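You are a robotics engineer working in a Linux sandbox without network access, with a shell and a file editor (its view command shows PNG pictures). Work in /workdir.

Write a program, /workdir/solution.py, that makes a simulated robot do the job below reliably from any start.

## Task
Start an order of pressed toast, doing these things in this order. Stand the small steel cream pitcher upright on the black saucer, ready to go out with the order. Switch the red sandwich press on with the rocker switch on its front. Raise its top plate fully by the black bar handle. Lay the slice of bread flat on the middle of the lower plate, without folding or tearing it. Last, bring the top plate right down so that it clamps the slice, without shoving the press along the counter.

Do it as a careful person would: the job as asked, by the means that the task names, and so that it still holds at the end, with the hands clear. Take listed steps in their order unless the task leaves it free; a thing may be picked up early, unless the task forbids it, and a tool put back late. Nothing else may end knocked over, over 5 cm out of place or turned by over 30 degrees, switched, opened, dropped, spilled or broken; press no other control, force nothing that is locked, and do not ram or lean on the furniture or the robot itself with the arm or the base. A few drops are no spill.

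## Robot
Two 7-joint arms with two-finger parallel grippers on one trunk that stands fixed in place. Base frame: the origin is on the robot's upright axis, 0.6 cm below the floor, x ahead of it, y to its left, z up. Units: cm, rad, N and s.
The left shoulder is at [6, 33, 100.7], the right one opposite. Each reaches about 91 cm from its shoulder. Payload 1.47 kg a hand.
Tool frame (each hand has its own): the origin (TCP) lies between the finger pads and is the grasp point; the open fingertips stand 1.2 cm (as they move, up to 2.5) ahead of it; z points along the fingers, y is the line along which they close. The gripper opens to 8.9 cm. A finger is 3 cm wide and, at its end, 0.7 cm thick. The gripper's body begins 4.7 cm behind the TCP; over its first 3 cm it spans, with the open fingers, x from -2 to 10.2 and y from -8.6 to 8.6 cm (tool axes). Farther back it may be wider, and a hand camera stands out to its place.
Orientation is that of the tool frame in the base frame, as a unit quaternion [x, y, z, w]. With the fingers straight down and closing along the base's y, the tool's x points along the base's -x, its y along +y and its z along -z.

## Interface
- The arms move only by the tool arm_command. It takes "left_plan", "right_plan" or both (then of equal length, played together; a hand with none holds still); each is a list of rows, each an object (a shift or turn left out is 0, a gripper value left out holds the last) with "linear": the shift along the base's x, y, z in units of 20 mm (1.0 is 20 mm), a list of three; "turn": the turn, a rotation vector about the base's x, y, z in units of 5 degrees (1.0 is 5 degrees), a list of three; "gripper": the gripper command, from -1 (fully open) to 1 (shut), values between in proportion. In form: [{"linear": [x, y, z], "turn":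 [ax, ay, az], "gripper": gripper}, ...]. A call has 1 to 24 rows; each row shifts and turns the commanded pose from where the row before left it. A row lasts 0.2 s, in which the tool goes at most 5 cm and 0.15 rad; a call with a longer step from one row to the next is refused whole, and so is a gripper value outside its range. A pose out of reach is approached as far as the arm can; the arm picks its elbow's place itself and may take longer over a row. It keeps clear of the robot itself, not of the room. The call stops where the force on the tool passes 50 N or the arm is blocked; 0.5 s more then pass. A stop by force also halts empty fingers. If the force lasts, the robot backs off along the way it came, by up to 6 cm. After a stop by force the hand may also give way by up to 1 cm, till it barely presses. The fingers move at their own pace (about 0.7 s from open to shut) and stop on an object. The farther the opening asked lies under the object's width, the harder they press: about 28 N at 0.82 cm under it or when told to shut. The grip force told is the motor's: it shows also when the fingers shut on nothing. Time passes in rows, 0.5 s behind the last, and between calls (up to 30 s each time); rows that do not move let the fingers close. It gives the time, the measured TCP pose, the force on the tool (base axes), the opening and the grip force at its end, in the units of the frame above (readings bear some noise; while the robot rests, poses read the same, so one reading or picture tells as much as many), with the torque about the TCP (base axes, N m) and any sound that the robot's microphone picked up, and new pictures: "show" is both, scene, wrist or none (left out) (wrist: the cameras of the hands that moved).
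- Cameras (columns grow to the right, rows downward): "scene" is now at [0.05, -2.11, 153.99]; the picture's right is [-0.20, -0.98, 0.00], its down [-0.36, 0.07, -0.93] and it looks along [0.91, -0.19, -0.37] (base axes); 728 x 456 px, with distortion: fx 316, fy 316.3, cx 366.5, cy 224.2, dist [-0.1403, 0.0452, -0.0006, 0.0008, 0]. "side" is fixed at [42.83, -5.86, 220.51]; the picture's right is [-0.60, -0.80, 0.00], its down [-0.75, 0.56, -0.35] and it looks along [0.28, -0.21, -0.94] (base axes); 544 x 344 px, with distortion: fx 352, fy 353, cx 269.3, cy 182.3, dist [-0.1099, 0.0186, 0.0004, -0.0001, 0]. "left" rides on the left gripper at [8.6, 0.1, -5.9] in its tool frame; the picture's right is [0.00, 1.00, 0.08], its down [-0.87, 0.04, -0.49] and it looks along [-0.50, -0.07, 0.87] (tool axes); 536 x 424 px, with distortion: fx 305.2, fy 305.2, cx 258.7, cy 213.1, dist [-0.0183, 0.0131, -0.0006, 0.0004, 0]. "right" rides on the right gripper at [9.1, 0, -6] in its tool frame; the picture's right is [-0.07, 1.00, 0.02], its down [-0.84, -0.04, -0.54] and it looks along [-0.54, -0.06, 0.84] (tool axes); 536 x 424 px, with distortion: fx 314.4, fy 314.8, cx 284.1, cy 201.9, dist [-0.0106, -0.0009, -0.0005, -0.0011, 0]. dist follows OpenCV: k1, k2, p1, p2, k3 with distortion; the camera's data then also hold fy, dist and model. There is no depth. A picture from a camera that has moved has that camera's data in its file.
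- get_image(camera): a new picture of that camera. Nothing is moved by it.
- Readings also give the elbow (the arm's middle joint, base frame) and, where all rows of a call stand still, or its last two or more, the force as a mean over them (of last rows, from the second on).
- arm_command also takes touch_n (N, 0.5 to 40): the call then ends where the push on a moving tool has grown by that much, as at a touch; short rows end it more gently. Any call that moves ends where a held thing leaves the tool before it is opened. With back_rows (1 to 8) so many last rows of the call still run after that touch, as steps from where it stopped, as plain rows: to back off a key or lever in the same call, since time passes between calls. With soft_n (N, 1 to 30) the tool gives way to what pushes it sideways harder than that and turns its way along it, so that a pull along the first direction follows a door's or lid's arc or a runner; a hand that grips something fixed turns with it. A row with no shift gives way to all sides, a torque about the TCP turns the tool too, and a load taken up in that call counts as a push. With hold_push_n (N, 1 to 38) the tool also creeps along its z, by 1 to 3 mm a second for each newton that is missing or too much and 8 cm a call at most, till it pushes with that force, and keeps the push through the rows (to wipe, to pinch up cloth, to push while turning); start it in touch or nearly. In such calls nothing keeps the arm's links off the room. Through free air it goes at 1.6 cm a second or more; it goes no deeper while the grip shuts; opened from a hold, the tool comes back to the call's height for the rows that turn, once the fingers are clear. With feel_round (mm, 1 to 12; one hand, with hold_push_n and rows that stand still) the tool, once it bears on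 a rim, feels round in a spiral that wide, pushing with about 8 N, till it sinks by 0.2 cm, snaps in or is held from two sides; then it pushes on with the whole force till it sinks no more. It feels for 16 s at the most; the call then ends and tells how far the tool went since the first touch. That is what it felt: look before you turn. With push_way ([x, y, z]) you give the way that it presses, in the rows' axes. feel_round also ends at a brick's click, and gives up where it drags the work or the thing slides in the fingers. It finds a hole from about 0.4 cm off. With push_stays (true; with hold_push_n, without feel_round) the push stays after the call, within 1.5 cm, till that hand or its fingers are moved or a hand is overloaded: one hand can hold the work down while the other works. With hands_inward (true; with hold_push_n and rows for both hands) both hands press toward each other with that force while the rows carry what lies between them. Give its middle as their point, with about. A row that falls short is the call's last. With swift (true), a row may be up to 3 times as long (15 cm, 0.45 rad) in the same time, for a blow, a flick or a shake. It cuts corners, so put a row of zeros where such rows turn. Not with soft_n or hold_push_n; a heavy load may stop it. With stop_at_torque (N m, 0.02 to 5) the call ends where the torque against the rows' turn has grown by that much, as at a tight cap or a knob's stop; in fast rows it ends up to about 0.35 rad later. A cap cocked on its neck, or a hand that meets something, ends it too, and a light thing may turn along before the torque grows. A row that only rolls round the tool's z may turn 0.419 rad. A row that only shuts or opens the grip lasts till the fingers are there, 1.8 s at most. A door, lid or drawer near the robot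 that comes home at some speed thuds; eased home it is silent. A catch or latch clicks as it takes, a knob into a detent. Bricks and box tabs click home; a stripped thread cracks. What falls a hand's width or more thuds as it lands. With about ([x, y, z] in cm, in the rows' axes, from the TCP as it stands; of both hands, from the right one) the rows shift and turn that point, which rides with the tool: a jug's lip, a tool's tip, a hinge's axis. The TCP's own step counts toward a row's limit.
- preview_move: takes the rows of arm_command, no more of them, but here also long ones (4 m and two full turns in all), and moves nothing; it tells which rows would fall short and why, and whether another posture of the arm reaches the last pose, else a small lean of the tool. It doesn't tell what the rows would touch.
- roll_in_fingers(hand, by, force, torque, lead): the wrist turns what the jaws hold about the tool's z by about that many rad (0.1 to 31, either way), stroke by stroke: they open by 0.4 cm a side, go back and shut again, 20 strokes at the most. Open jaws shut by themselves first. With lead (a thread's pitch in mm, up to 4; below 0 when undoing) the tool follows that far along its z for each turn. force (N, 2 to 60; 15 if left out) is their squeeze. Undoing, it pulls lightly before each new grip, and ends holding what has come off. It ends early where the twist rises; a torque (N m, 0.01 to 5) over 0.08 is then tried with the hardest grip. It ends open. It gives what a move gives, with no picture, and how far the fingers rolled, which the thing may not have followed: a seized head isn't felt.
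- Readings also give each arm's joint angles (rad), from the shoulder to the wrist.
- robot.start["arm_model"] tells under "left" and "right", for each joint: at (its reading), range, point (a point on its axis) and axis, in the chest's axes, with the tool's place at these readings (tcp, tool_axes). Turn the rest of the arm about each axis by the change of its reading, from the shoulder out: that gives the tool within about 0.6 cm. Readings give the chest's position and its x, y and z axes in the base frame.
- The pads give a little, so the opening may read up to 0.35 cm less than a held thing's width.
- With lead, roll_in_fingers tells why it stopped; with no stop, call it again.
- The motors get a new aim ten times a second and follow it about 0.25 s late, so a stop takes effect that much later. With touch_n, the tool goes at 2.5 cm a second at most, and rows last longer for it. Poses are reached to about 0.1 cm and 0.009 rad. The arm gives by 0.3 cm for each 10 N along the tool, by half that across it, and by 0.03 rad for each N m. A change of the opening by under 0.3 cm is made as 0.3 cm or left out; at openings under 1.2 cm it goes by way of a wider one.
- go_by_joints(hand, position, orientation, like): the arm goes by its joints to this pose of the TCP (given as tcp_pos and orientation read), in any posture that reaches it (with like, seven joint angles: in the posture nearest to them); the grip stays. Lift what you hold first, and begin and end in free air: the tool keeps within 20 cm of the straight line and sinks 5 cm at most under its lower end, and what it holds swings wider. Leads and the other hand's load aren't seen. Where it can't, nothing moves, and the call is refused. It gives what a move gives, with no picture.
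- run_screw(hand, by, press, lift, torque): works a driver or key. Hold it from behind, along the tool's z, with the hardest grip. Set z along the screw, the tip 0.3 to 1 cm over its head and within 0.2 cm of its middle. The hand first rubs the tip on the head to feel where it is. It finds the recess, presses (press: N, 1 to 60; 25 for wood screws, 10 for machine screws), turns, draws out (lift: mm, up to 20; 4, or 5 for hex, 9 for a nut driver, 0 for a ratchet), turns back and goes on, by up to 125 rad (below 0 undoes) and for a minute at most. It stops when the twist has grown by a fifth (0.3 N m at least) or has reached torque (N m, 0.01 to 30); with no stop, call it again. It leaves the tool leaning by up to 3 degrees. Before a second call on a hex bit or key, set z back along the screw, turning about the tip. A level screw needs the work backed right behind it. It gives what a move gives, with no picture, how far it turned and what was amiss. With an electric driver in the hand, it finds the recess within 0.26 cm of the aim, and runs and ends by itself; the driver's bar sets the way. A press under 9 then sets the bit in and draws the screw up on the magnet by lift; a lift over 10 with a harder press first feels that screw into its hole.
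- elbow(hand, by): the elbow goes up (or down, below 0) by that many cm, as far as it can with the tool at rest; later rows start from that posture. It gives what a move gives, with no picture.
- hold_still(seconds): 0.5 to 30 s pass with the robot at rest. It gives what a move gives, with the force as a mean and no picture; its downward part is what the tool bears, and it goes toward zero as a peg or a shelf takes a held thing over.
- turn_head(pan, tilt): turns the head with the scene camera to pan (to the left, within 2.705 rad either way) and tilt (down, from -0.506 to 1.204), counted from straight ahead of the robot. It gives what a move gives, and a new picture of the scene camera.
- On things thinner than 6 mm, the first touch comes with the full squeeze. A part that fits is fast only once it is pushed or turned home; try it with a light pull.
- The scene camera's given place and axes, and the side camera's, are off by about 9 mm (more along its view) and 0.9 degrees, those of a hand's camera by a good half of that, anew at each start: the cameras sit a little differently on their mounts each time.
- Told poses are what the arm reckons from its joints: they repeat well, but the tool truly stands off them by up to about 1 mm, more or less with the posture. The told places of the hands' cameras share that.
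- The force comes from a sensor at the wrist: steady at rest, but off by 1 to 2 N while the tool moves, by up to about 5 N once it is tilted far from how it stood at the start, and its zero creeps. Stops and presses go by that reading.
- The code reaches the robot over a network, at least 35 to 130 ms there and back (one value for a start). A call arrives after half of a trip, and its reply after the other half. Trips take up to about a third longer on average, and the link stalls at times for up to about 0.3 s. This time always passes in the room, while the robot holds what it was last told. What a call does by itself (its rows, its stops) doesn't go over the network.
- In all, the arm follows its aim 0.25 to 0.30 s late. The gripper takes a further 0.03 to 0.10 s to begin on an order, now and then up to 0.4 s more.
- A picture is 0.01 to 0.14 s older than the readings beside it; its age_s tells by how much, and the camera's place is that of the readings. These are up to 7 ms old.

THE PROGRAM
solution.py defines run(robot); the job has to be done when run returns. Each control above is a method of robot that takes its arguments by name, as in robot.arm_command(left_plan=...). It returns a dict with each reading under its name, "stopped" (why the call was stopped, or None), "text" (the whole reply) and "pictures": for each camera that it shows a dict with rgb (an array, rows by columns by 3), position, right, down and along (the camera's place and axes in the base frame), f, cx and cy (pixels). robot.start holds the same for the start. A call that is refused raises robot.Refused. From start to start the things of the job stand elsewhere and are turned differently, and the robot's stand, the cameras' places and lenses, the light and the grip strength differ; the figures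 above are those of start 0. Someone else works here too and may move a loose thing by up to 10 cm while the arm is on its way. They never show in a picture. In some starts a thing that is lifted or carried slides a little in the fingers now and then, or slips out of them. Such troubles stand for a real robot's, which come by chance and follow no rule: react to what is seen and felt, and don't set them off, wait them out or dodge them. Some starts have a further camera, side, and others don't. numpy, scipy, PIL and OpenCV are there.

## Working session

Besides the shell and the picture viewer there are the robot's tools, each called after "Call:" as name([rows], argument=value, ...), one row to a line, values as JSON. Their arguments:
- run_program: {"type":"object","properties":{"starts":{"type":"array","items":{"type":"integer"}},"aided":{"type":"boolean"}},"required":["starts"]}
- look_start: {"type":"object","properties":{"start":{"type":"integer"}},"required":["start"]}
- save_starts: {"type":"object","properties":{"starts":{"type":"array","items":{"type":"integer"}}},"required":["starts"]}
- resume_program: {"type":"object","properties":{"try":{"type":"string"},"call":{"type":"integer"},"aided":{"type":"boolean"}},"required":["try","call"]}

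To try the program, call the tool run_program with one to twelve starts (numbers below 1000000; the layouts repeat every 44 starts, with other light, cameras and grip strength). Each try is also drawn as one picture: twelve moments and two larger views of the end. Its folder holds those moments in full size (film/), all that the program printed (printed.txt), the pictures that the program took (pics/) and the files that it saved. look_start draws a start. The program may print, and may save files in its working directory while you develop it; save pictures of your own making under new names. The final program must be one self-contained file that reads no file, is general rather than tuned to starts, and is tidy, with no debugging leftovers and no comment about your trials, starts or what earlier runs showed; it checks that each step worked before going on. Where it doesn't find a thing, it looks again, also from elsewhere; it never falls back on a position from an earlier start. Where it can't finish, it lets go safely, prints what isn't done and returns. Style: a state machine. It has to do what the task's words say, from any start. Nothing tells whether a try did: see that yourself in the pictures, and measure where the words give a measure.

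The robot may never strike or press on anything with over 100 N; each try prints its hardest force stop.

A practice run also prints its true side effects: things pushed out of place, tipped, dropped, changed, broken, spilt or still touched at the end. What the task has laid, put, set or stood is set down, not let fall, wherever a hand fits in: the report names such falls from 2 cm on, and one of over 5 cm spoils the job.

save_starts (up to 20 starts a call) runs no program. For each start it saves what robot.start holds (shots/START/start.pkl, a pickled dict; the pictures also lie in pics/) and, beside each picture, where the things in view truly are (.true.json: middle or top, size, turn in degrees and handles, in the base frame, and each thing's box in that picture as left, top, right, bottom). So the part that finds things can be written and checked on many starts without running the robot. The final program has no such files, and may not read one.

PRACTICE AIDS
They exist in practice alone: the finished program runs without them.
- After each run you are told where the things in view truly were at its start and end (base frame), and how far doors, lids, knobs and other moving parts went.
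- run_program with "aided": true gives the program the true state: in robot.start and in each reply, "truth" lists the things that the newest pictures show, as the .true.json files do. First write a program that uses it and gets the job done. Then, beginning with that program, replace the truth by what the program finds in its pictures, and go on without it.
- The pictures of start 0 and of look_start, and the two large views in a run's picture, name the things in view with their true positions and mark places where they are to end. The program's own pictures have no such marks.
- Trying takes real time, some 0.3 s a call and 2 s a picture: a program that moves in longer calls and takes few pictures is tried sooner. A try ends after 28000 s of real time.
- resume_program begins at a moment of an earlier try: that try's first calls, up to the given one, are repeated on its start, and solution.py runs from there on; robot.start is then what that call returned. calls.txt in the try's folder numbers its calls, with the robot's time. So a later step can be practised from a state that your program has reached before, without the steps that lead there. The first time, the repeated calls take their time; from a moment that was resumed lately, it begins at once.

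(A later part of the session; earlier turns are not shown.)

```bash
cd /workdir && wc -l src/*.py dev/dbg.py && cat src/h_job.py
```

```text
   85 src/a_geom.py
  102 src/b_arm.py
  127 src/c_world.py
  252 src/d_body.py
  157 src/e_view.py
  153 src/f_find.py
   43 src/g_eyes.py
  633 src/h_job.py
   62 dev/dbg.py
 1614 total
# ---------------------------------------------------------------- the job

HAND_CAMERA = np.array([8.8, 0.0, -6.0])
SHUT_TIPS = np.array([(x, y, lead(0) - 0.1) for x in (-1.4, 1.4) for y in (-0.6, 0.6)])
PITCHER_FREE, PITCHER_HELD, CARRIED = 8.5, 5.2, SAUCER_HEIGHT + 1.5
BAR_FREE, BAR_CAGED, BAR_HELD = 4.2, 2.7, 1.8
BREAD_PUSHED, BREAD_FREE, BREAD_HELD, BREAD_LOOSE = 4.5, 4.0, 0.7, 2.2
OVERHANG = 3.2
HELD_ABOVE, STRETCHED_ABOVE = 60.0, 92.0
BAR_SIDES, BAR_REACH = (0, -6.5, 6.5), 92.2


def by_lower_tip(tip, heading, pitch, roll, opening):
    """The pose of a hand on its side whose lower finger has the end of its pad at that point."""
    axes = tool_frame(heading, pitch, roll)
    return tip - axes @ (0, np.sign(roll) * opening / 2, lead(opening)), axes


def by_bar(press, side, low, high, roll, skew, short, angle):
    """The pose of a hand that has one finger under the bar and one over it."""
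    axes = tool_frame(press.yaw, low + (high - low) * angle / FULLY_RAISED, roll) @ turn((0, 1, 0), skew)
    return press.world(swung(BAR + (0, side, 0), angle)) - np.interp(angle, (45, HELD_ABOVE), (0.5, short)) * axes[:, 2], axes


def in_sight(eye, target, solids):
    line = target + np.linspace(0.1, 1, 20)[:, None] * (eye - target)
    return all(solid(line).min() > 0.4 for solid in solids.values())


def apart(a, b):
    return float(np.linalg.norm((a.at - b.at)[:2]))


def around(place, far, step):
    return place.at + grid((-far, far), (-far, far), step)


class Job:
    """The state machine. A check state looks at how a step stands, and names either the state that
    works at it or the next step's check. After the work, done or given up, the same check comes again."""

    STEPS = ("the pitcher is not on the saucer", "the press is not switched on", "the top plate was not raised",
             "the slice is not on the lower plate", "the top plate is not down on the slice")
    PATIENCE = 8

    def __init__(self, robot):
        self.body = Body(robot)
        self.eyes = Eyes(self.body)
        self.kitchen = Kitchen()
        self.gaze = np.array(robot.start["head pan, tilt"])
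        self.visits = collections.Counter()
        self.done = 0

    def run(self):
        checks = {self.move_pitcher: self.check_pitcher, self.turn_press: self.check_raised,
                  self.draw_press: self.check_raised, self.raise_plate: self.check_raised,
                  self.slide_to_edge: self.check_slice, self.lay_slice: self.check_slice,
                  self.centre_slice: self.check_slice, self.lower_plate: self.check_lowered}
        state = self.survey
        state = resumed(self) or state #DBG
        while state and self.visits[state] < self.PATIENCE:
            self.visits[state] += 1
            entered(self,state) #DBG
            state = self.attempt(state, checks.get(state, state))
            if D.get('tr',0)>=4: return #DBG
        if self.body.busy:
            self.attempt(self.stand_back, None)
        if state:
            print("Not done: " + "; ".join(self.STEPS[self.done:]) + ".")
        else:
            print("Done: the pitcher is on the saucer, and the press is on and shut on the slice.")

    def attempt(self, state, otherwise):
        """Runs a state, and gives the next one."""
        try:
            return state()
        except (Trouble, self.body.robot.Refused) as trouble:
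            print(f"{state.__name__}: {trouble}")
            troubled() #DBG
            return otherwise

    def stand_back(self):
        self.body.park(self.kitchen.solids())

    # ------------------------------------------------------------ looking

    def overview(self):
        """Pictures from the head, with the arms out of the way: straight at the work first, then round it."""
        if self.body.busy:
            self.stand_back()
        for aside in ((0, 0), (0.35, 0), (-0.35, 0), (0, 0.3)):
            there = np.abs(self.gaze + aside - self.body.now["head pan, tilt"]).max() < 0.03
            yield self.eyes.head(None if there else self.gaze + aside)

    def seek(self, name, find, enough):
        for view in self.overview():
            place = find(view)
            found(name,place) #DBG
            if place.score > enough:
                return place
        raise Trouble(f"the {name} is not to be seen")

    def look_at(self, target, distance, hands=HANDS):
        """A picture from a hand's camera, from well above the target."""
        ways = []
        for aside, down, farther in itertools.product(range(-90, 91, 15), (80, 70, 60, 50), (0, 5)):
            heading = self.kitchen.counter.yaw + aside
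            axes = tool_frame(heading, down - 22)
            eye = target - (distance + farther) * tool_frame(heading, down)[:, 2]
            ways.append((abs(aside) / 200 + abs(down - 72) / 30 + farther / 30, [(eye - axes @ HAND_CAMERA, axes)], (aside, down)))
        return self.eyes.hand(self.body.choose(ways, [(OPEN, self.kitchen.solids(), ())], hands)[0])

    def beside_press(self, depth, along, step):
        """Spots on the counter: so far in from its edge, and so far to the left of the press."""
        counter = self.kitchen.counter
        return counter.world(grid(depth, counter.local(self.kitchen.press.world(PLATE))[1] + np.array(along), step))

    def find_obstacles(self, view):
        kitchen = self.kitchen
        kitchen.kettle = find_kettle(view, self.beside_press((30, 52), (20, 70), 1.5))
        bowl = locate(view, bowl_shape, self.beside_press((3, 35), (-55, -18), 1), 0.8)
        kitchen.bowl = bowl if bowl.score > 0.4 else None
        found('kettle',kitchen.kettle); found('bowl',bowl) #DBG

    def find_saucer(self, view, spots=None):
        spots = self.beside_press((2, 42), (15, 75), 1.2) if spots is None else spots
        spots[:, 2] = self.kitchen.height
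        return locate(view, saucer_shape, spots, 0.8)

    def find_pitcher(self, view, spots=None):
        """The pitcher stands on the counter or, somewhat higher, on the saucer."""
        spots = self.beside_press((2, 45), (12, 70), 0.7) if spots is None else spots
        spots[:, 2] = self.kitchen.height + SAUCER_FLOOR * (np.linalg.norm((spots - self.kitchen.saucer.at)[:, :2], axis=1) < 6)
        pitcher = locate(view, pitcher_shape, spots, 0.5)
        pitcher.yaw = find_ear(view, pitcher)
        pitcher.axes = turn(UP, pitcher.yaw)
        return pitcher

    def find_bread(self, view, spots=None):
        """The slice lies on the counter or on the lower plate."""
        spots = self.beside_press((-1, 40), (-15, 65), 1.1) if spots is None else spots
        spots[:, 2] = self.kitchen.height + PLATE[2] * self.over_plate(spots)
        bread = locate(view, bread_shape, spots, 0.7, np.arange(0, 180, 22.5), (3, 3, 0, 15))
        return measure_bread(view, bread) if bread.score > 0.3 else bread

    def over_plate(self, points):
        return (np.abs(self.kitchen.press.local(points) - PLATE)[..., :2] < (11, 15)).all(-1)

    def find_press_again(self, view, raised, free_height=0.0):
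        press = self.kitchen.press
        return locate(view, plate_shape if raised else press_shape, around(press, 12, 1.2), 1,
                      press.yaw + np.arange(-24, 25, 6), (3, 3, free_height, 10))

    def measure_press(self, free_height=0.0):
        view = self.look_at(self.kitchen.press.world((-17, 0, 10)), 32)
        press = self.find_press_again(view, self.kitchen.raised, free_height)
        found('press',press) #DBG
        if press.score < 0.5:
            raise Trouble("the hand's camera does not find the press")
        return press

    def see_plate(self):
        """Tells from the head whether the top plate lies shut, stands balanced or leans on its stop."""
        for view in self.overview():
            shut, opened = self.find_press_again(view, False), self.find_press_again(view, True)
            fits = {0.0: shut.score} if opened.score < shut.score + 0.25 else {
                angle: refine(view, lambda v, p: press_shape(v, p, angle)[1:], opened, 1.5, (0.5, 0.5, 0.3, 0)).score
                for angle in (BALANCED, FULLY_RAISED)}
            print('   plate %.2f %.2f'%(shut.score,opened.score),np.array(list(fits.values()))) #DBG
            if max(fits.values()) > 0.3:
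                self.kitchen.raised = max(fits, key=fits.get)
                return
        raise Trouble("the top plate is neither up nor down")

    # ------------------------------------------------------------ states

    def survey(self):
        """Finds the press and the room round it, and takes the arms out of the head's view."""
        kitchen = self.kitchen
        for view in self.overview():
            press = find_press(view)
            counter = find_counter(view, press)
            found('press',press); found('counter',counter) #DBG
            if press.score > 0.3 and counter.score > 0.4:
                break
        else:
            raise Trouble("the press is not to be seen")
        kitchen.press, kitchen.counter = press, counter
        self.find_obstacles(view)
        kitchen.saucer = self.find_saucer(view)
        for hand in HANDS:
            self.body.settle(hand, kitchen.solids(), view.at, self.beside_press((0, 61), (-35, 56), 30))
        sight = self.beside_press((20, 21), (12, 13), 1)[0] - view.at
        self.gaze = np.array([np.arctan2(sight[1], sight[0]), np.arcsin(-unit(sight)[2]) - 0.1])
        return self.align

    def align(self):
        """Measures the press with a hand's camera, and corrects the head's camera by it."""
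        kitchen, eyes = self.kitchen, self.eyes
        eyes.as_seen = eyes.as_it_is
        view = next(self.overview())
        seen = kitchen.press = find_press(view)
        found('press',seen) #DBG
        kitchen.counter = find_counter(view, seen)
        self.find_obstacles(view)
        press = self.measure_press(free_height=2.0)
        if apart(press, seen) > 5:
            raise Trouble("the cameras disagree about the press")
        eyes.as_seen, eyes.as_it_is, kitchen.press = seen, press, press
        eyes.correct(view)
        kitchen.counter = find_counter(view, press)
        self.find_obstacles(view)
        kitchen.saucer = self.find_saucer(view)
        kitchen.pitcher, kitchen.bread = self.find_pitcher(view), self.find_bread(view)
        return self.feel_counter

    def feel_counter(self):
        """Touches the counter's top and its front edge, at a free spot near the slice."""
        kitchen, body, counter = self.kitchen, self.body, self.kitchen.counter
        slice_x, slice_y, _ = counter.local(kitchen.bread.at)
        inward, ways = counter.axes[:, 0], []
        for along, aside, pitch, roll in itertools.product(range(-36, 37, 6), (-30, 0, 30), (50, 65), (90, -90)):
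            if np.hypot(along, slice_x - 2.5) > 12:
                axes = tool_frame(counter.yaw + aside, pitch, roll)
                tips = SHUT_TIPS @ axes.T
                foremost = (tips @ inward).max() * inward + tips[:, 2].min() * UP
                poses = [(counter.world((x, slice_y + along, z)) - foremost, axes)
                         for x, z in ((1, 8), (2.5, 1.2), (-2, 1.2), (-2, -1.6), (-2, 8))]
                ways.append((abs(along) / 40 + abs(aside) / 100, poses, (along, aside, pitch)))
        hand, poses, _ = body.choose(ways, [(0, kitchen.solids(), ())] * 5)
        try:
            body.move(hand, poses[1:2], step=2)
            top = self.touch(hand, -UP, 2.4)
            body.move(hand, poses[1:4], step=1.5)
            edge = self.touch(hand, inward, 4)
            body.move(hand, poses[3:4])
        finally:
            body.glide(hand, poses[4:])
        rise = top[2] - kitchen.height
        print('   felt',top[2],rise,counter.local(edge)) #DBG
        if rise > 0.7:
            kitchen.bread = self.seek("slice", self.find_bread, 0.5)
            raise Trouble("something lay under the fingers")
        counter.at = counter.world((counter.local(edge)[0], 0, rise))
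        kitchen.press = Place(kitchen.press.at + rise * UP, kitchen.press.yaw)
        return self.check_pitcher

    def touch(self, hand, way, far, step=0.17):
        """Goes that way with shut fingers till they touch; gives their leading corner."""
        body = self.body
        if not body.glide(hand, body.shifted(hand, far * way), step=step, touch_n=2.5):
            raise Trouble("the fingers touched nothing")
        position, axes = body.pose(hand)
        tips = position + SHUT_TIPS @ axes.T
        return tips[(tips @ way).argmax()]

    def check_pitcher(self):
        """Measures saucer and pitcher from above; the pitcher has to stand upright in the saucer's middle."""
        kitchen = self.kitchen
        if min(kitchen.saucer.score, kitchen.pitcher.score) < 0.35:
            kitchen.saucer = self.seek("saucer", self.find_saucer, 0.35)
            kitchen.pitcher = self.seek("pitcher", self.find_pitcher, 0.35)
        view = self.look_at((kitchen.saucer.at + kitchen.pitcher.at) / 2 + 5 * UP, 24 + apart(kitchen.saucer, kitchen.pitcher) / 3)
        kitchen.saucer = self.find_saucer(view, around(kitchen.saucer, 11, 0.8))
        kitchen.pitcher = self.find_pitcher(view, around(kitchen.pitcher, 11, 0.5))
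        found('saucer',kitchen.saucer); found('pitcher',kitchen.pitcher) #DBG
        if min(kitchen.saucer.score, kitchen.pitcher.score) < 0.35:
            raise Trouble("the hand's camera does not find both pitcher and saucer")
        if apart(kitchen.saucer, kitchen.pitcher) > 1.6:
            return self.move_pitcher
        self.done = 1
        return self.switch_on

    def pitcher_ways(self):
        """Ways to take the pitcher beside its ear, draw it out along the press and stand it on the saucer."""
        kitchen, pitcher, saucer, ways = self.kitchen, self.kitchen.pitcher, self.kitchen.saucer, []
        out = (kitchen.height + CARRIED - pitcher.at[2]) * UP - min(apart(pitcher, saucer) / 4, 6) * kitchen.press.axes[:, 0]
        for aside, pitch, height in itertools.product(range(-90, 91, 6), range(30, 91, 7), (6.6, 7.4, 8.2, 9.0)):
            axes = tool_frame(kitchen.counter.yaw + aside, pitch)
            start, end, back = pitcher.at + height * UP, saucer.at + (height + SAUCER_FLOOR) * UP, (10 - height) * UP - 5 * axes[:, 2]
            stops = (start + back, start, start + UP, start + out, saucer.at + (height + CARRIED) * UP, end, end + back)
            ear = abs(level(pitcher.yaw) @ axes[:, 1])
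            ways.append((abs(pitch - 45) / 100 + 3 * ear ** 12 + (height - 6.6) / 2, [(stop, axes) for stop in stops], (aside, pitch, height)))
        solids, others = kitchen.solids(), kitchen.solids(without=("pitcher", "ear"))
        return ways, ([(PITCHER_FREE, solids, ()), (PITCHER_FREE, solids, ("pitcher",))]
                      + [(2 * PITCHER_RIM, others, ())] * 4 + [(PITCHER_FREE, others, ())])
< truncated lines 298-395 >
...    if not kitchen.raised and self.overreach(0) > 0.15:
            return self.draw_press
        if kitchen.raised < FULLY_RAISED:
            return self.raise_plate
        self.done = 3
        return self.check_slice

    def turn_press(self):
        """Where the top plate would strike the dispenser, the press is first turned by the few degrees that free it."""
        kitchen, body, press = self.kitchen, self.body, self.kitchen.press
        goal = min(map(kitchen.turned_press, np.arange(1, 10, 0.25)), key=lambda place: abs(kitchen.headroom(place) - 0.7))
        hand, (away, near, _) = self.reach_to_push(RIGHT_CORNER)
        try:
            body.move(hand, [near], step=0.5, touch_n=5)
            self.touch(hand, press.axes[:, 0], 1.9)
            body.move(hand, body.shifted(hand, goal.world(RIGHT_CORNER) - press.world(RIGHT_CORNER)), step=0.25, touch_n=25)
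            print('   turned',goal.yaw-press.yaw,body.force(hand)@press.axes) #DBG
        finally:
            body.glide(hand, body.shifted(hand, -press.axes[:, 0]) + body.shifted(hand, away[0] - near[0]))
        return self.check_raised

    def overreach(self, nearer):
        """By how much the raised bar would be beyond both hands' reach, were the press that much nearer."""
        bar = self.kitchen.press.world(swung(BAR + xyz(0, BAR_SIDES, 0), FULLY_RAISED) - (nearer, 0, 0))
        return min(np.linalg.norm(bar - arm.shoulder, axis=1).min() for arm in self.body.arms.values()) - BAR_REACH

    def draw_press(self):
        """Where the bar could not be fetched down again, the press is first drawn nearer by the little that is lacking."""
        body, nearer = self.body, min(np.arange(0.3, 3.1, 0.1), key=lambda nearer: abs(self.overreach(nearer)))
        with self.holding_bar(0, sides=(0,)) as (hand, _):
            body.move(hand, body.shifted(hand, -nearer * self.kitchen.press.axes[:, 0]), step=0.2, touch_n=30)
            print('   drawn',nearer,body.force(hand)) #DBG
        return self.check_raised

    def bar_ways(self, end, sides=BAR_SIDES):
        """Ways to take the bar and to bring the top plate to that angle, and their stages."""
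        solids, angles, ways = self.kitchen.solids, np.linspace(self.kitchen.raised, end, 5), []
        easy = itertools.product(sides, (20, 35, 50), (-15, 0, 10, 25, 40), (90, -90), (0, -15, 15, -35, 35), (0.5, 1.4))
        stretched = itertools.product(sides, (20,), (-15, -8, -2), (90, -90), range(-48, 49, 6), (1.9, 2.3))
        for style in itertools.chain(easy, stretched):
            side, low, high, _, skew, short = style
            grasp = functools.partial(by_bar, self.kitchen.press, *style)
            poses = [grasp(angle) for angle in angles]
            before, after = [(position - 6 * axes[:, 2], axes) for position, axes in (poses[0], poses[-1])]
            ways.append(((low - high + abs(skew) + 3 * abs(side)) / 100 + 2 * short, [before, *poses, after], grasp))
        return ways, ([(BAR_FREE, solids(), ()), (BAR_FREE, solids(), ("bar",))]
                      + [(BAR_CAGED, solids(max(a, b)), ("bar",)) for a, b in zip(angles, angles[1:])]
                      + [(BAR_FREE, solids(end), ("bar",))])

    @contextlib.contextmanager
    def holding_bar(self, end, sides=BAR_SIDES):
        """Takes the bar in a grasp that can bring the top plate to that angle; afterwards lets go and draws back."""
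        body = self.body
        hand, poses, grasp = body.choose(*self.bar_ways(end, sides))
        try:
            body.move(hand, poses[1:2], step=0.5, touch_n=6)
            body.grip(hand, BAR_HELD)
            self.check_hold(hand, 1.95, 2.7)
            yield hand, grasp
        finally:
            body.grip(hand, BAR_FREE)
            body.glide(hand, body.shifted(hand, -6 * body.aim[hand][1][:, 2]), step=1.2)

    def swing(self, hand, grasp, end):
        """Low down the plate's weight keeps the bar on the lower finger, and the grip is loose; higher up the
        bar is held, and pressed lightly toward the hinge so that the press stays on its feet."""
        body = self.body
        now = min(np.arange(0, 100.5, 0.5), key=lambda angle: np.linalg.norm(grasp(angle)[0] - body.aim[hand][0]))
        stops = np.unique(np.clip((0, HELD_ABOVE, STRETCHED_ABOVE, FULLY_RAISED), *sorted((now, end))))[::1 if now < end else -1]
        for a, b in zip(stops, stops[1:]):
            body.grip(hand, BAR_HELD if max(a, b) > HELD_ABOVE else BAR_CAGED)
            push = {}
            if HELD_ABOVE < max(a, b) <= STRETCHED_ABOVE:
                self.check_hold(hand, 1.95, 2.7)
                push = {"hold_push_n": 1.5, "push_way": [0, 0, -1]}
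            body.move(hand, map(grasp, np.linspace(a, b, int(abs(b - a) / 2.5) + 2)[1:]), **push)
            peek(self,hand,'arc'); print('   arc',a,b,D['T'].get('sandwich press plate',{}).get('now'),body.force(hand)@self.kitchen.press.axes,body.aim[hand][0]-grasp(b)[0]) #DBG

    def swing_plate(self, end):
        """Swings the top plate to that angle; should it be held up on the way, it is brought back before letting go."""
        with self.holding_bar(end) as (hand, grasp):
            try:
                self.swing(hand, grasp, end)
            except Trouble:
                self.swing(hand, grasp, self.kitchen.raised)
                raise
        self.kitchen.raised = FULLY_RAISED * (end > BALANCED)

    def raise_plate(self):
        """Past its balance the plate leans back onto its stop, should the arm not reach all the way with ease."""
        self.swing_plate(min(98, 96 - 2 * self.overreach(0)))
        return self.check_raised

    def check_slice(self):
        """Measures the slice from above; it has to lie spread out in the middle of the lower plate."""
        kitchen = self.kitchen
        if kitchen.bread.score < 0.5:
            kitchen.bread = self.seek("slice", self.find_bread, 0.5)
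        view = self.look_at(kitchen.bread.at, 26)
        if self.over_plate(kitchen.bread.at):
            press = self.find_press_again(view, True)
            found('press',press) #DBG
            kitchen.press = press if press.score > 0.55 else self.measure_press()
        bread = kitchen.bread = self.find_bread(view, around(kitchen.bread, 11, 0.9))
        found('slice',bread) #DBG
        if bread.score < 0.5:
            raise Trouble("the hand's camera does not find the slice")
        if not self.over_plate(bread.at):
            return self.lay_slice if self.overhangs(bread) else self.slide_to_edge
        if apart(bread, Place(kitchen.press.world(PLATE))) > 1.6:
            return self.centre_slice
        if bread.half.min() < 4.3:
            raise Trouble("the slice does not lie spread out")
        self.done = 4
        return self.lower_plate

    def overhangs(self, bread):
        """Whether the slice lies square to the counter's edge, and far enough over it to be pinched."""
        counter = self.kitchen.counter
        return (abs(wrap(bread.yaw - counter.yaw, 90)) < 12 and bread.half.mean() - counter.local(bread.at)[0] > OVERHANG - 0.5
                and bool(self.body.plan(*self.carry_ways(bread))))

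    def slide(self, goals, forward):
        """Slides the slice to one of these (cost, place) with two fingertips resting on it that far ahead of its middle."""
        kitchen, body, bread = self.kitchen, self.body, self.kitchen.bread
        solids, ways = kitchen.solids(), []

        def poses_for(start, goal, heading, pitch):
            spin = turn(UP, wrap(start.yaw - goal.yaw, 180))
            axes = tool_frame(heading, pitch)
            offset = forward + (BREAD_THICKNESS - 0.25 + 1.2 * cos(pitch)) * UP - lead(BREAD_PUSHED) * axes[:, 2]
            first, last = (start.at + spin @ offset, spin @ axes), (goal.at + offset, axes)
            return [(first[0] - 12 * first[1][:, 2], first[1]), first, last, (last[0] - 12 * axes[:, 2], axes)]

        for (cost, goal), heading, pitch in itertools.product(goals, kitchen.counter.yaw + np.arange(-180, 180, 30), (90, 75, 60)):
            ways.append((cost + (90 - pitch) / 20 + abs(sin(heading - kitchen.counter.yaw)), poses_for(bread, goal, heading, pitch), (goal, heading, pitch)))
        hand, _, style = body.choose(ways, [(BREAD_PUSHED, solids, ("counter", "press"))] * 4)
        seen = self.find_bread(self.eyes.hand(hand), around(bread, 5, 0.8))
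        found('slice',seen) #DBG
        if seen.score < 0.5 or apart(seen, bread) > 2.5 or abs(wrap(seen.yaw - bread.yaw, 90)) > 20:
            raise Trouble("the slice is not where it was")
        poses = poses_for(Place(seen.at, bread.yaw + wrap(seen.yaw - bread.yaw, 90)), *style)
        try:
            body.move(hand, [poses[0], (poses[1][0] + 1.5 * UP, poses[1][1])], step=2.5)
            body.glide(hand, poses[1:2], step=0.4, touch_n=5)
            body.move(hand, poses[2:3], step=1, swing=0.1)
            print('   slid',body.force(hand)) #DBG
        finally:
            body.glide(hand, body.shifted(hand, UP) + body.shifted(hand, poses[3][0] - poses[2][0]), step=2.5)
        kitchen.bread = self.find_bread(self.eyes.hand(hand), around(style[0], 5, 0.8))
        found('slice',kitchen.bread) #DBG
        if kitchen.bread.score < 0.5 or apart(kitchen.bread, style[0]) > 1.5:
            raise Trouble("the slice did not follow the fingers")

    def carry_ways(self, bread):
        """Ways to pinch the slice where it overhangs the edge and to lay it on the plate, and their stages."""
        kitchen, counter = self.kitchen, self.kitchen.counter
        depth, along, _ = counter.local(bread.at)
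        half = bread.half[int(abs(wrap(bread.yaw - counter.yaw, 180)) > 45)]
        ways = []
        for aside, pitch, roll, turned in itertools.product(range(-45, 46, 15), (20, 25, 30), (90, -90), range(-75, 76, 15)):
            heading, laying = counter.yaw + aside, kitchen.press.yaw + turned
            ahead, onward, under = level(heading), level(laying), (0.1 + 3.2 * sin(pitch)) * UP
            tip = counter.world((-0.25 - 1.5 * abs(sin(aside)), along - 2.5 * sin(aside), 0))
            middle = (bread.at - tip) @ turn(UP, heading) + (0.4, 0, 0)
            free = middle[0] + half * (1 + 0.3 * abs(sin(2 * aside)))
            far_edge = kitchen.press.world(PLATE) - turn(UP, laying) @ middle + free * onward

            def lowered(slope, opening=BREAD_HELD, shift=0):
                return by_lower_tip(far_edge + free * (sin(slope) * UP - cos(slope) * onward) + shift,
                                    laying, np.interp(slope, (6, 68), (39, 55)), roll, opening)

            poses = [by_lower_tip(tip - 4 * ahead + 8 * UP, heading, 35, roll, BREAD_FREE),
                     by_lower_tip(tip - 4.5 * ahead - under, heading, pitch, roll, BREAD_FREE),
                     by_lower_tip(tip - under, heading, pitch, roll, BREAD_FREE),
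                     by_lower_tip(tip + 0.5 * UP, heading, pitch, roll, BREAD_HELD),
                     by_lower_tip(tip + (free + 1.5) * UP + 3.5 * ahead, heading, 60, roll, BREAD_HELD),
                     by_lower_tip(tip + (free + 8) * UP + 9 * counter.axes[:, 0], heading, 58, roll, BREAD_HELD),
                     lowered(68, shift=2.5 * UP), lowered(68), lowered(48), lowered(27), lowered(6),
                     lowered(6, BREAD_LOOSE), lowered(6, BREAD_LOOSE, -3.5 * onward), lowered(6, BREAD_LOOSE, 8 * UP - 6.5 * onward)]
            ways.append(((aside / 25) ** 2 + abs(pitch - 22) / 30 + abs(turned - aside) / 150, poses, (aside, pitch, roll, turned)))
        solids = kitchen.solids()
        return ways, ([(BREAD_FREE, solids, ("counter",))] * 3 + [(BREAD_HELD, solids, ("counter", "press"))] * 8
                      + [(BREAD_LOOSE, solids, ("press",))] * 3)

    def slide_to_edge(self):
        """The slice is too limp to be taken across; it is slid partly over the edge, to be taken by its faces."""
        kitchen, counter = self.kitchen, self.kitchen.counter
        bread, solids, goals = kitchen.bread, kitchen.solids(), []
        for along, side in itertools.product((0, -3, 3, -6, 6), (0, 1)):
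            goal = Place(counter.world((bread.half[side] - OVERHANG, counter.local(bread.at)[1] + along, 0)), counter.yaw + 90 * side)
            goal.half, spin = bread.half, wrap(goal.yaw - bread.yaw, 180)
            crusts = np.array([Place(bread.at + part * (goal.at - bread.at), bread.yaw + part * spin).world(slab(UP, bread.half, 1.5))
                               for part in np.linspace(0.2, 1, 9)])
            gap = min(solids[name](crusts).min() for name in ("press", "saucer"))
            plans = self.body.plan(*self.carry_ways(goal)) if abs(spin) < 60 else []
            if plans:
                goals.append((plans[0][0] + abs(along) / 20 + abs(spin) / 60 + 2 * np.exp(-gap), goal))
        self.slide(goals, 1.0 * counter.axes[:, 0])
        return self.lay_slice

    def lay_slice(self):
        """Pinches the overhang, lifts the slice till it hangs, lands its far edge on the plate and lowers the rest."""
        kitchen, body = self.kitchen, self.body
        hand, poses, _ = body.choose(*self.carry_ways(kitchen.bread))
        seen = self.find_bread(self.eyes.hand(hand), around(kitchen.bread, 4, 0.8))
        found('slice',seen) #DBG
        if seen.score < 0.5 or apart(seen, kitchen.bread) > 1.5:
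            raise Trouble("the slice is not where it was")
        try:
            body.move(hand, poses[1:2], step=1.5)
            body.glide(hand, poses[2:3], step=0.5, touch_n=4)
            peek(self,hand,'under') #DBG
            body.glide(hand, poses[3:4], step=0.6, opening=BREAD_HELD)
            body.grip(hand, BREAD_HELD)
            peek(self,hand,'shut') #DBG
            if body.now[hand + "_grip_force"] < 0.8:
                raise Trouble("the fingers missed the slice")
            body.move(hand, poses[4:5], step=1, swing=0.08)
            peek(self,hand,'up') #DBG
            body.move(hand, poses[5:7], step=2)
            peek(self,hand,'over') #DBG
            kitchen.bread.at = kitchen.press.world(PLATE)
            body.move(hand, poses[7:11], step=0.8)
        finally:
            loosen, draw, lift = np.diff([pose[0] for pose in poses[10:]], axis=0)
            body.glide(hand, body.shifted(hand, loosen), opening=BREAD_LOOSE)
            body.glide(hand, body.shifted(hand, draw), step=0.6)
            body.glide(hand, body.shifted(hand, lift), step=2)
        return self.check_slice

    def centre_slice(self):
        self.slide([(0, Place(self.kitchen.press.world(PLATE), self.kitchen.bread.yaw))], np.zeros(3))
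        return self.check_slice

    def lower_plate(self):
        self.swing_plate(RESTING)
        return self.check_lowered

    def check_lowered(self):
        self.see_plate()
        if self.kitchen.raised:
            self.kitchen.press = self.measure_press()
            return self.lower_plate
        self.done = 5
        return None


def run(robot):
    Job(robot).run()
```

```bash
cd /workdir && cat src/c_world.py && cat src/d_body.py
```

```text
# ---------------------------------------------------------------- the things and the room

PITCHER_RIM, PITCHER_BELLY, PITCHER_HEIGHT = 3.2, 3.8, 9.0
SAUCER_RADIUS, SAUCER_HEIGHT, SAUCER_FLOOR = 7.2, 2.1, 0.9
BOWL_RADIUS, BOWL_HEIGHT = 7.5, 4.7
BREAD_THICKNESS = 1.25
KETTLE_RADIUS = 16.6
USUAL_COUNTER_HEIGHT, COUNTER_THICKNESS = 91.3, 3.8
# The press in its own frame: from the counter under the hinge, x to its back, y to its left.
HINGE = np.array([0.0, 0.0, 7.15])
BAR = np.array([-30.1, 0.0, 8.55])
BAR_RADIUS = 1.1
RIGHT_CORNER, LEFT_FOOT = np.array([-24.77, -13.0, 9.8]), np.array([-20.0, 13.5, 0.0])
ROCKER = np.array([-25.67, -11.0, 2.1])
LAMP = np.array([-24.9, -8.6, 2.8])
PLATE = np.array([-14.2, 0.0, 5.9])
FULLY_RAISED, BALANCED, RESTING = 100.0, 81.0, 1.3


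def box(origin, axes, low, high, rounding=0.0):
    """The distance function of a box."""
    middle, half = np.add(low, high) / 2, np.subtract(high, low) / 2 - rounding

    def distance(points):
        out = np.abs((points - origin) @ axes - middle) - half
        return np.linalg.norm(np.maximum(out, 0), axis=-1) + np.minimum(out.max(-1), 0) - rounding
    return distance


def drum(foot, radius, low, high):
    """The distance function of an upright cylinder."""
    def distance(points):
        aside = np.linalg.norm(points[..., :2] - foot[:2], axis=-1) - radius
        above = np.abs(points[..., 2] - foot[2] - (low + high) / 2) - (high - low) / 2
        return np.hypot(np.maximum(aside, 0), np.maximum(above, 0)) + np.minimum(np.maximum(aside, above), 0)
    return distance


def rod(a, b, radius):
    """The distance function of a rod with round ends."""
    a, along = np.asarray(a, float), np.subtract(b, a)

    def distance(points):
        part = np.clip((points - a) @ along / (along @ along), 0, 1)
        return np.linalg.norm(points - a - part[..., None] * along, axis=-1) - radius
    return distance


class Place:
    """Where a thing stands and how it is turned."""

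    def __init__(self, at, yaw=0.0):
        self.at, self.yaw = np.array(at, float), float(yaw)
        self.axes = turn(UP, yaw)
        self.score, self.half = 0.0, None

    def world(self, points):
        return self.at + np.asarray(points, float) @ self.axes.T

    def local(self, points):
        return (np.asarray(points, float) - self.at) @ self.axes


def swung(points, angle):
    """Points of the shut top plate when it is raised by that angle (in the press's frame)."""
    return HINGE + (np.asarray(points, float) - HINGE) @ turn((0, 1, 0), angle).T


class Kitchen:
    """What is known of the room. The counter's place is on its front edge, level with the
    cereal dispenser's left side, with x toward the wall."""

    def __init__(self):
        self.counter = self.press = self.kettle = self.bowl = None
        self.pitcher = self.saucer = self.bread = None
        self.raised = 0.0

    @property
    def height(self):
        return self.counter.at[2]

    def turned_press(self, angle):
        """Where the press stands once it has been turned to the left about its front left foot."""
        return Place(self.press.world(LEFT_FOOT - turn(UP, angle) @ LEFT_FOOT), self.press.yaw + angle)

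    def headroom(self, press):
        """By how much the top plate's right edge misses the dispenser's spouts on its way up."""
        spouts = box(self.counter.at, self.counter.axes, (30.5, -60, 0), (70, -0.2, 60))
        return spouts(press.world(xyz(np.arange(-8, 8), -15, 26))).min()

    def solids(self, raised=None, without=()):
        """Distance functions of all that the arms keep clear of, by name."""
        raised = self.raised if raised is None else raised
        room, press = (self.counter.at, self.counter.axes), self.press
        top_axes = press.axes @ turn((0, 1, 0), raised)
        handle = press.world(swung([(-25, 10.5, 9.3), BAR + (0, 10, 0), BAR - (0, 10, 0), (-25, -10.5, 9.3)], raised))
        solids = {
            "counter": box(*room, (0, -60, -95), (70, 250, 0)),
            "drawers": box(*room, (-17, -60, -95), (5, 250, -4.8)),
            "back wall": box(*room, (60, -60, 0), (99, 250, 150)),
            "shelf": box(*room, (36, 0, 51), (70, 250, 85)),
            "dispenser": box(*room, (27, -60, 0), (70, 2, 150)),
            "side wall": box(*room, (-150, -99, -95), (70, -46, 150)),
            "jam bins": box(*room, (-150, -60, 15), (-4, -33, 33)),
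            "side shelf": box(*room, (-150, -60, 40), (2, -28, 150)),
            "back table": box(*room, (-150, -60, -95), (-62, 250, 0)),
            "press": box(press.at, press.axes, (-25.4, -15, -3), (1.5, 15, PLATE[2]), 1.0),
            "top plate": box(press.world(HINGE), top_axes, (-25.1, -15, -1.0), (0.5, 15, 5.0), 1.0),
            "left stay": rod(*handle[:2], BAR_RADIUS), "bar": rod(*handle[1:3], BAR_RADIUS),
            "right stay": rod(*handle[2:], BAR_RADIUS)}
        if self.kettle:
            solids["kettle"] = drum(self.kettle.at, KETTLE_RADIUS, 0, 36)
            solids["dial"] = box(self.kettle.at, self.kettle.axes, (0, -3, 3), (KETTLE_RADIUS + 2.5, 3, 6.5), 1.0)
            solids["handles"] = box(self.kettle.at, self.kettle.axes, (-6, -19.5, 25), (6, 19.5, 28.5), 1.0)
        if self.bowl:
            solids["bowl"] = drum(self.bowl.at, BOWL_RADIUS, 0, BOWL_HEIGHT)
        if self.pitcher:
            solids["pitcher"] = drum(self.pitcher.at, PITCHER_RIM + 0.2, 0, PITCHER_HEIGHT)
            solids["ear"] = box(self.pitcher.at, self.pitcher.axes, (3, -0.4, 2), (6.9, 0.4, 8.3), 0.4)
        if self.saucer:
            beside = self.counter.local(self.saucer.at)[1]
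            solids["saucer"] = drum(self.saucer.at, SAUCER_RADIUS, 0, SAUCER_HEIGHT)
            solids["batter cup"] = box(*room, (4, beside + 10, 0), (70, 250, 12))
            solids["waffle iron"] = box(*room, (10, beside + 22, 0), (70, 250, 24))
        return {name: solid for name, solid in solids.items() if name not in without}


# ---------------------------------------------------------------- planning and moving

class Trouble(Exception):
    """A step did not work out."""


class Body:
    """The robot: its readings, its moves, and the choice of hand and posture for them.

    One hand at most is busy; the other arm stands in its rest posture meanwhile."""

    def __init__(self, robot):
        self.robot = robot
        self.now = dict(robot.start)
        chest = np.array(self.now["chest position"])
        self.arms = {hand: Arm(self.now["arm_model"][hand], chest) for hand in HANDS}
        self.aim = {hand: self.pose(hand) for hand in HANDS}
        self.rest = {hand: self.joints(hand) for hand in HANDS}
        self.asked = dict.fromkeys(HANDS)
        self.busy = None

    def call(self, control, **arguments):
        reply = getattr(self.robot, control)(**arguments)
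        self.now.update(reply)
        return reply

    def pose(self, hand):
        return np.array(self.now[hand + "_tcp_pos"]), Rotation.from_quat(self.now[hand + "_orientation"]).as_matrix()

    def joints(self, hand):
        return np.array(self.now[hand + "_joint angles"])

    def opening(self, hand):
        return float(np.clip(self.now[hand + "_opening"], 0, OPEN))

    def force(self, hand):
        return np.array(self.now[hand + "_wrist_force"])

    def glide(self, hand, poses, step=3.0, swing=0.12, opening=None, **options):
        """Goes through the poses in rows of at most that step and swing; tells why it stopped, if it did."""
        way = [self.aim[hand]]
        for pose in poses:
            way += between(way[-1], pose, step, swing)
        rows = [{"linear": ((b[0] - a[0]) / 2).tolist(), "turn": (np.degrees(rotvec(b[1] @ a[1].T)) / 5).tolist()}
                for a, b in zip(way, way[1:])]
        if opening not in (None, self.asked[hand]):
            rows[0]["gripper"], self.asked[hand] = float(1 - 2 * opening / OPEN), opening
        for first in range(0, len(rows), 24):
            part = rows[first:first + 24]
            stopped = self.call("arm_command", **{hand + "_plan": part}, **options)["stopped"]
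            if stopped:
                self.aim[hand], self.asked[hand] = self.pose(hand), None
                return stopped
        self.aim[hand] = way[-1]
        if np.linalg.norm(self.aim[hand][0] - self.pose(hand)[0]) > 1.5:
            self.aim[hand] = self.pose(hand)
            return "the hand fell short"
        if "hold_push_n" in options:
            self.aim[hand] = (self.pose(hand)[0], way[-1][1])
        return None

    def move(self, hand, poses, **options):
        """A glide that has to get to its end."""
        stopped = self.glide(hand, poses, **options)
        if stopped:
            raise Trouble(stopped)

    def shifted(self, hand, shift):
        return [(self.aim[hand][0] + shift, self.aim[hand][1])]

    def grip(self, hand, opening):
        self.glide(hand, [self.aim[hand]], opening=opening)

    def own_parts(self, hand):
        """Distance functions of the trunk, the head and the other arm."""
        other = HANDS[hand == "left"]
        centres = self.arms[other].balls(self.rest[other][None], OPEN)[0][0, HAND_BALLS:]
        tcp = self.arms[other].pose(self.rest[other][None])[0][0]
        shoulder, elbow, wrist = self.arms[other].shoulder, centres[4:6].mean(0), centres[11:13].mean(0)
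        return {"mast": rod((-9, 0, 70), (-7, 0, 150), 5), "head": rod((-5, -3, 155), (-5, 3, 155), 10),
                "other column": rod(shoulder - 30 * UP, shoulder, 8), "other upper arm": rod(shoulder, elbow, 10),
                "other forearm": rod(elbow, wrist, 10), "other hand": rod(centres[13], tcp, 11)}

    def strain(self, hand, q, opening, solids, touched=()):
        """For each posture its least clearance, and a cost that grows near things and joint stops.

        The fingers are not held against the solids named in touched."""
        arm = self.arms[hand]
        centres, radii = arm.balls(q, opening)
        radii = radii + 1.0 * (np.arange(len(radii)) >= HAND_BALLS + 2)
        gaps = [(solid(centres) - radii)[:, FINGER_BALLS * (name in touched):].min(1)
                for name, solid in {**solids, **self.own_parts(hand)}.items()]
        outer = np.r_[0, 12, FINGER_BALLS:HAND_BALLS, HAND_BALLS + 11:len(radii)]
        inner = np.arange(HAND_BALLS, HAND_BALLS + 4)
        apart = np.linalg.norm(centres[:, outer, None] - centres[:, None, inner], axis=-1)
        gaps.append((apart - radii[outer, None] - radii[inner]).min((1, 2)))
        gaps.append((rod(arm.shoulder - 30 * UP, arm.shoulder, 7.5)(centres[:, outer]) - radii[outer]).min(1))
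        gaps = np.array(gaps)
        return gaps.min(0), 3 * np.exp(-np.maximum(gaps, -9)).sum(0) + 3 * np.exp(-arm.slack(q) / 0.15)

    def plan(self, ways, stages, hands=HANDS):
        """Tries ways on the model arms; gives (cost, hand, first posture, way) for the clear ones, the best first.

        A way is (cost, poses, note). A stage is (opening, solids, touched) and holds on the
        stretch up to the pose of the same number."""
        if not ways:
            return []
        positions = np.array([[pose[0] for pose in way[1]] for way in ways])
        axes = np.array([[pose[1] for pose in way[1]] for way in ways])
        liking = np.array([way[0] for way in ways], float)
        rough = np.zeros(len(ways))
        for k, (opening, solids, touched) in enumerate(stages):
            balls = hand_balls(opening)
            centres = positions[:, k, None] + balls[:, :3] @ axes[:, k].transpose(0, 2, 1)
            gaps = np.array([(solid(centres) - balls[:, 3])[:, FINGER_BALLS * (name in touched):].min(1)
                             for name, solid in solids.items()])
            rough = np.maximum(rough, np.where(gaps.min(0) > 0, 3 * np.exp(-np.abs(gaps)).sum(0), np.inf))
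        found = []
        for hand in hands:
            reach = np.linalg.norm(positions - 24.7 * axes[..., 2] - self.arms[hand].shoulder, axis=-1).max(1)
            order = [k for k in np.argsort(rough + liking) if np.isfinite(rough[k]) and reach[k] < 72.5]
            for first in range(0, len(order), 40):
                batch = np.array(order[first:first + 40])
                if found and rough[batch[0]] + liking[batch[0]] > min(f[0] for f in found) - 0.1:
                    break
                found += [(cost + liking[batch[k]] + 0.5 * (self.busy not in (hand, None)), hand, q, ways[batch[k]])
                          for cost, q, k in self.rehearse(hand, positions[batch], axes[batch], stages)]
        return sorted(found, key=lambda f: f[0])

    def choose(self, ways, stages, hands=HANDS):
        """Takes a hand to the first pose of the best way; gives the hand, the poses and the note."""
        opening, solids, _ = stages[0]
        for cost, hand, q, (_, poses, note) in self.plan(ways, stages, hands)[:12]:
            if self.busy != hand:
                self.park(solids)
                self.busy = hand
            if opening < self.opening(hand) - 0.3:
                self.grip(hand, opening)
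            if self.travel(hand, q, solids, poses[0]):
                print('   chose',hand,round(cost,2),getattr(note,'args',[0,note])[1:],q.round(2)) #DBG
                if opening > self.opening(hand) + 0.3:
                    self.grip(hand, opening)
                return hand, poses, note
        raise Trouble("no hand has a clear way")

    def park(self, solids):
        if self.busy and not self.travel(self.busy, self.rest[self.busy], solids):
            raise Trouble("the arm has no clear way back")
        self.busy = None

    def settle(self, hand, solids, eye, sights):
        """Gives an arm a rest posture that keeps off the lines from the eye to these points, and takes it there."""
        arm = self.arms[hand]
        q = np.random.default_rng(0).uniform((-2, -1.4, -1, 1.3, 0, 0.4, 0), (2, 0.2, 1, 2.7, 0, 2.0, 0), (1500, 7))
        centres, radii = arm.balls(q, OPEN)
        aside = np.min([(rod(eye, sight, 0)(centres) - radii).min(1) for sight in sights], 0)
        room = np.min([(solid(centres) - radii)[:, :HAND_BALLS].min(1) for solid in solids.values()], 0)
        gap, strain = self.strain(hand, q, OPEN, solids)
        cost = (strain + 3 * np.exp(-aside / 8) + 3 * np.exp(-room / 5) + 5 * np.exp(-np.maximum(gap, -9) / 2.5)
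                + np.exp(-(centres[..., 0].min(1) + 15) / 4) + 0.2 * np.linalg.norm(q - (0, -0.7, 0, 2, 0, 1.4, 0), axis=1))
        self.busy = hand
        for k in np.argsort(cost)[:6]:
            if self.travel(hand, q[k], solids):
                print('   rest',hand,cost[k].round(2),aside[k].round(1),gap[k].round(1),q[k].round(2)) #DBG
                self.rest[hand], self.busy = self.joints(hand), None
                return
        raise Trouble("the arm has no clear way to a rest")

    def rehearse(self, hand, positions, axes, stages):
        """Runs the model arm along the ways; gives (cost, first posture, way) for each clear run."""
        arm = self.arms[hand]
        q, index = arm.postures(positions[:, 0], axes[:, 0])
        first, cost = q, np.zeros(len(q))
        for k, stage in enumerate(stages):
            before = max(k - 1, 0)
            shift = positions[:, k] - positions[:, before]
            spin = rotvec(axes[:, k] @ axes[:, before].transpose(0, 2, 1))
            n = int(1 + max(np.linalg.norm(shift, axis=1).max() / 6, np.linalg.norm(spin, axis=1).max() / 0.25))
            for part in np.arange(1, n + 1) / n:
                if not len(q):
                    return []
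                last = q
                q, rest = arm.follow(q, (positions[:, before] + part * shift)[index],
                                     (Rotation.from_rotvec(part * spin).as_matrix() @ axes[:, before])[index])
                gap, strain = self.strain(hand, q, *stage)
                jump = np.abs(q - last).max(1)
                cost = np.maximum(cost, strain + 4 * np.maximum(jump - 0.3, 0))
                keep = (rest < 0.1) & (gap > 0) & (arm.slack(q) > 0.06)
                q, index, first, cost = q[keep], index[keep], first[keep], cost[keep]
        cost = cost + 0.04 * np.linalg.norm(first - self.joints(hand), axis=1) + 0.05 * np.abs(first[:, 4])
        return list(zip(cost, first, index))

    def route(self, hand, goal, solids):
        """Postures, from the present one to the goal, between which the joints can go straight."""
        arm, start, opening = self.arms[hand], self.joints(hand), self.opening(hand)
        ends = self.strain(hand, np.array([start, goal]), opening, solids)[0]
        parts = np.linspace(0, 1, 22)[:, None]

        def clear(a, b):
            q = (a[:, None] + (b - a)[:, None] * parts).reshape(-1, 7)
            need = np.minimum(*(gap - 0.3 + 2 * np.abs(q - end).max(1) for gap, end in zip(ends, (start, goal))))
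            return (self.strain(hand, q, opening, solids)[0] > np.minimum(need, 1.5)).reshape(len(a), -1).all(1)

        if clear(start[None], goal[None])[0]:
            return [start, goal]
        random = np.random.default_rng(0)
        trees = [[[start]], [[goal]]]
        for spread in np.linspace(0.15, 0.6, 10):
            tips = [np.array([path[-1] for path in tree]) for tree in trees]
            a, b = (random.choice(tip, 70) for tip in tips)
            via = a + (b - a) * random.beta(0.6, 0.6, (70, 1)) + random.normal(0, spread, (70, 7))
            via = via[(arm.slack(via) > 0.1) & (self.strain(hand, via, opening, solids)[0] > 1.5)]
            if not len(via):
                continue
            nearest = [np.linalg.norm((via[:, None] - tip)[..., :6], axis=-1).argmin(1) for tip in tips]
            free = [clear(tip[near], via) for tip, near in zip(tips, nearest)]
            routes = [trees[0][nearest[0][k]] + [via[k]] + trees[1][nearest[1][k]][::-1]
                      for k in np.flatnonzero(free[0] & free[1])]
            if routes:
                rest, route = min(routes, key=lambda r: np.linalg.norm(np.diff(r, axis=0), axis=1).sum())[1:], [start]
                while rest:
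                    k = max(np.flatnonzero(clear(np.tile(route[-1], (len(rest), 1)), np.array(rest))), default=0)
                    route, rest = route + [rest[k]], rest[k + 1:]
                return route
            for tree, near, ok in zip(trees, nearest, free):
                tree += [tree[near[k]] + [via[k]] for k in np.flatnonzero(ok)]
        return None

    def travel(self, hand, goal, solids, pose=None):
        """Takes the arm to a posture by its joints; tells whether it got there."""
        route = self.route(hand, goal, solids)
        if route is None:
            print('   no route',hand,goal.round(2)) #DBG
            return False
        stops = np.vstack([np.linspace(a, b, 2 + int(np.abs((b - a) / [1, 1, 1, 1, 1, 1, 3]).max() / 1.0))[1:]
                           for a, b in zip(route, route[1:])])
        poses = list(zip(*self.arms[hand].pose(stops)))
        poses[-1] = pose or poses[-1]
        for q, (position, axes) in zip(stops, poses):
            try:
                stopped = self.call("go_by_joints", hand=hand, position=position.tolist(),
                                    orientation=Rotation.from_matrix(axes).as_quat().tolist(), like=q.tolist())["stopped"]
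            except self.robot.Refused as e:
                print('   refused',e) #DBG
                return False
            self.aim[hand] = self.pose(hand) if stopped else (position, axes)
            if np.abs(q-self.joints(hand)).max()>.05: print('   posture off',(q-self.joints(hand)).round(2)) #DBG
            if stopped:
                raise Trouble(stopped)
        return True
```

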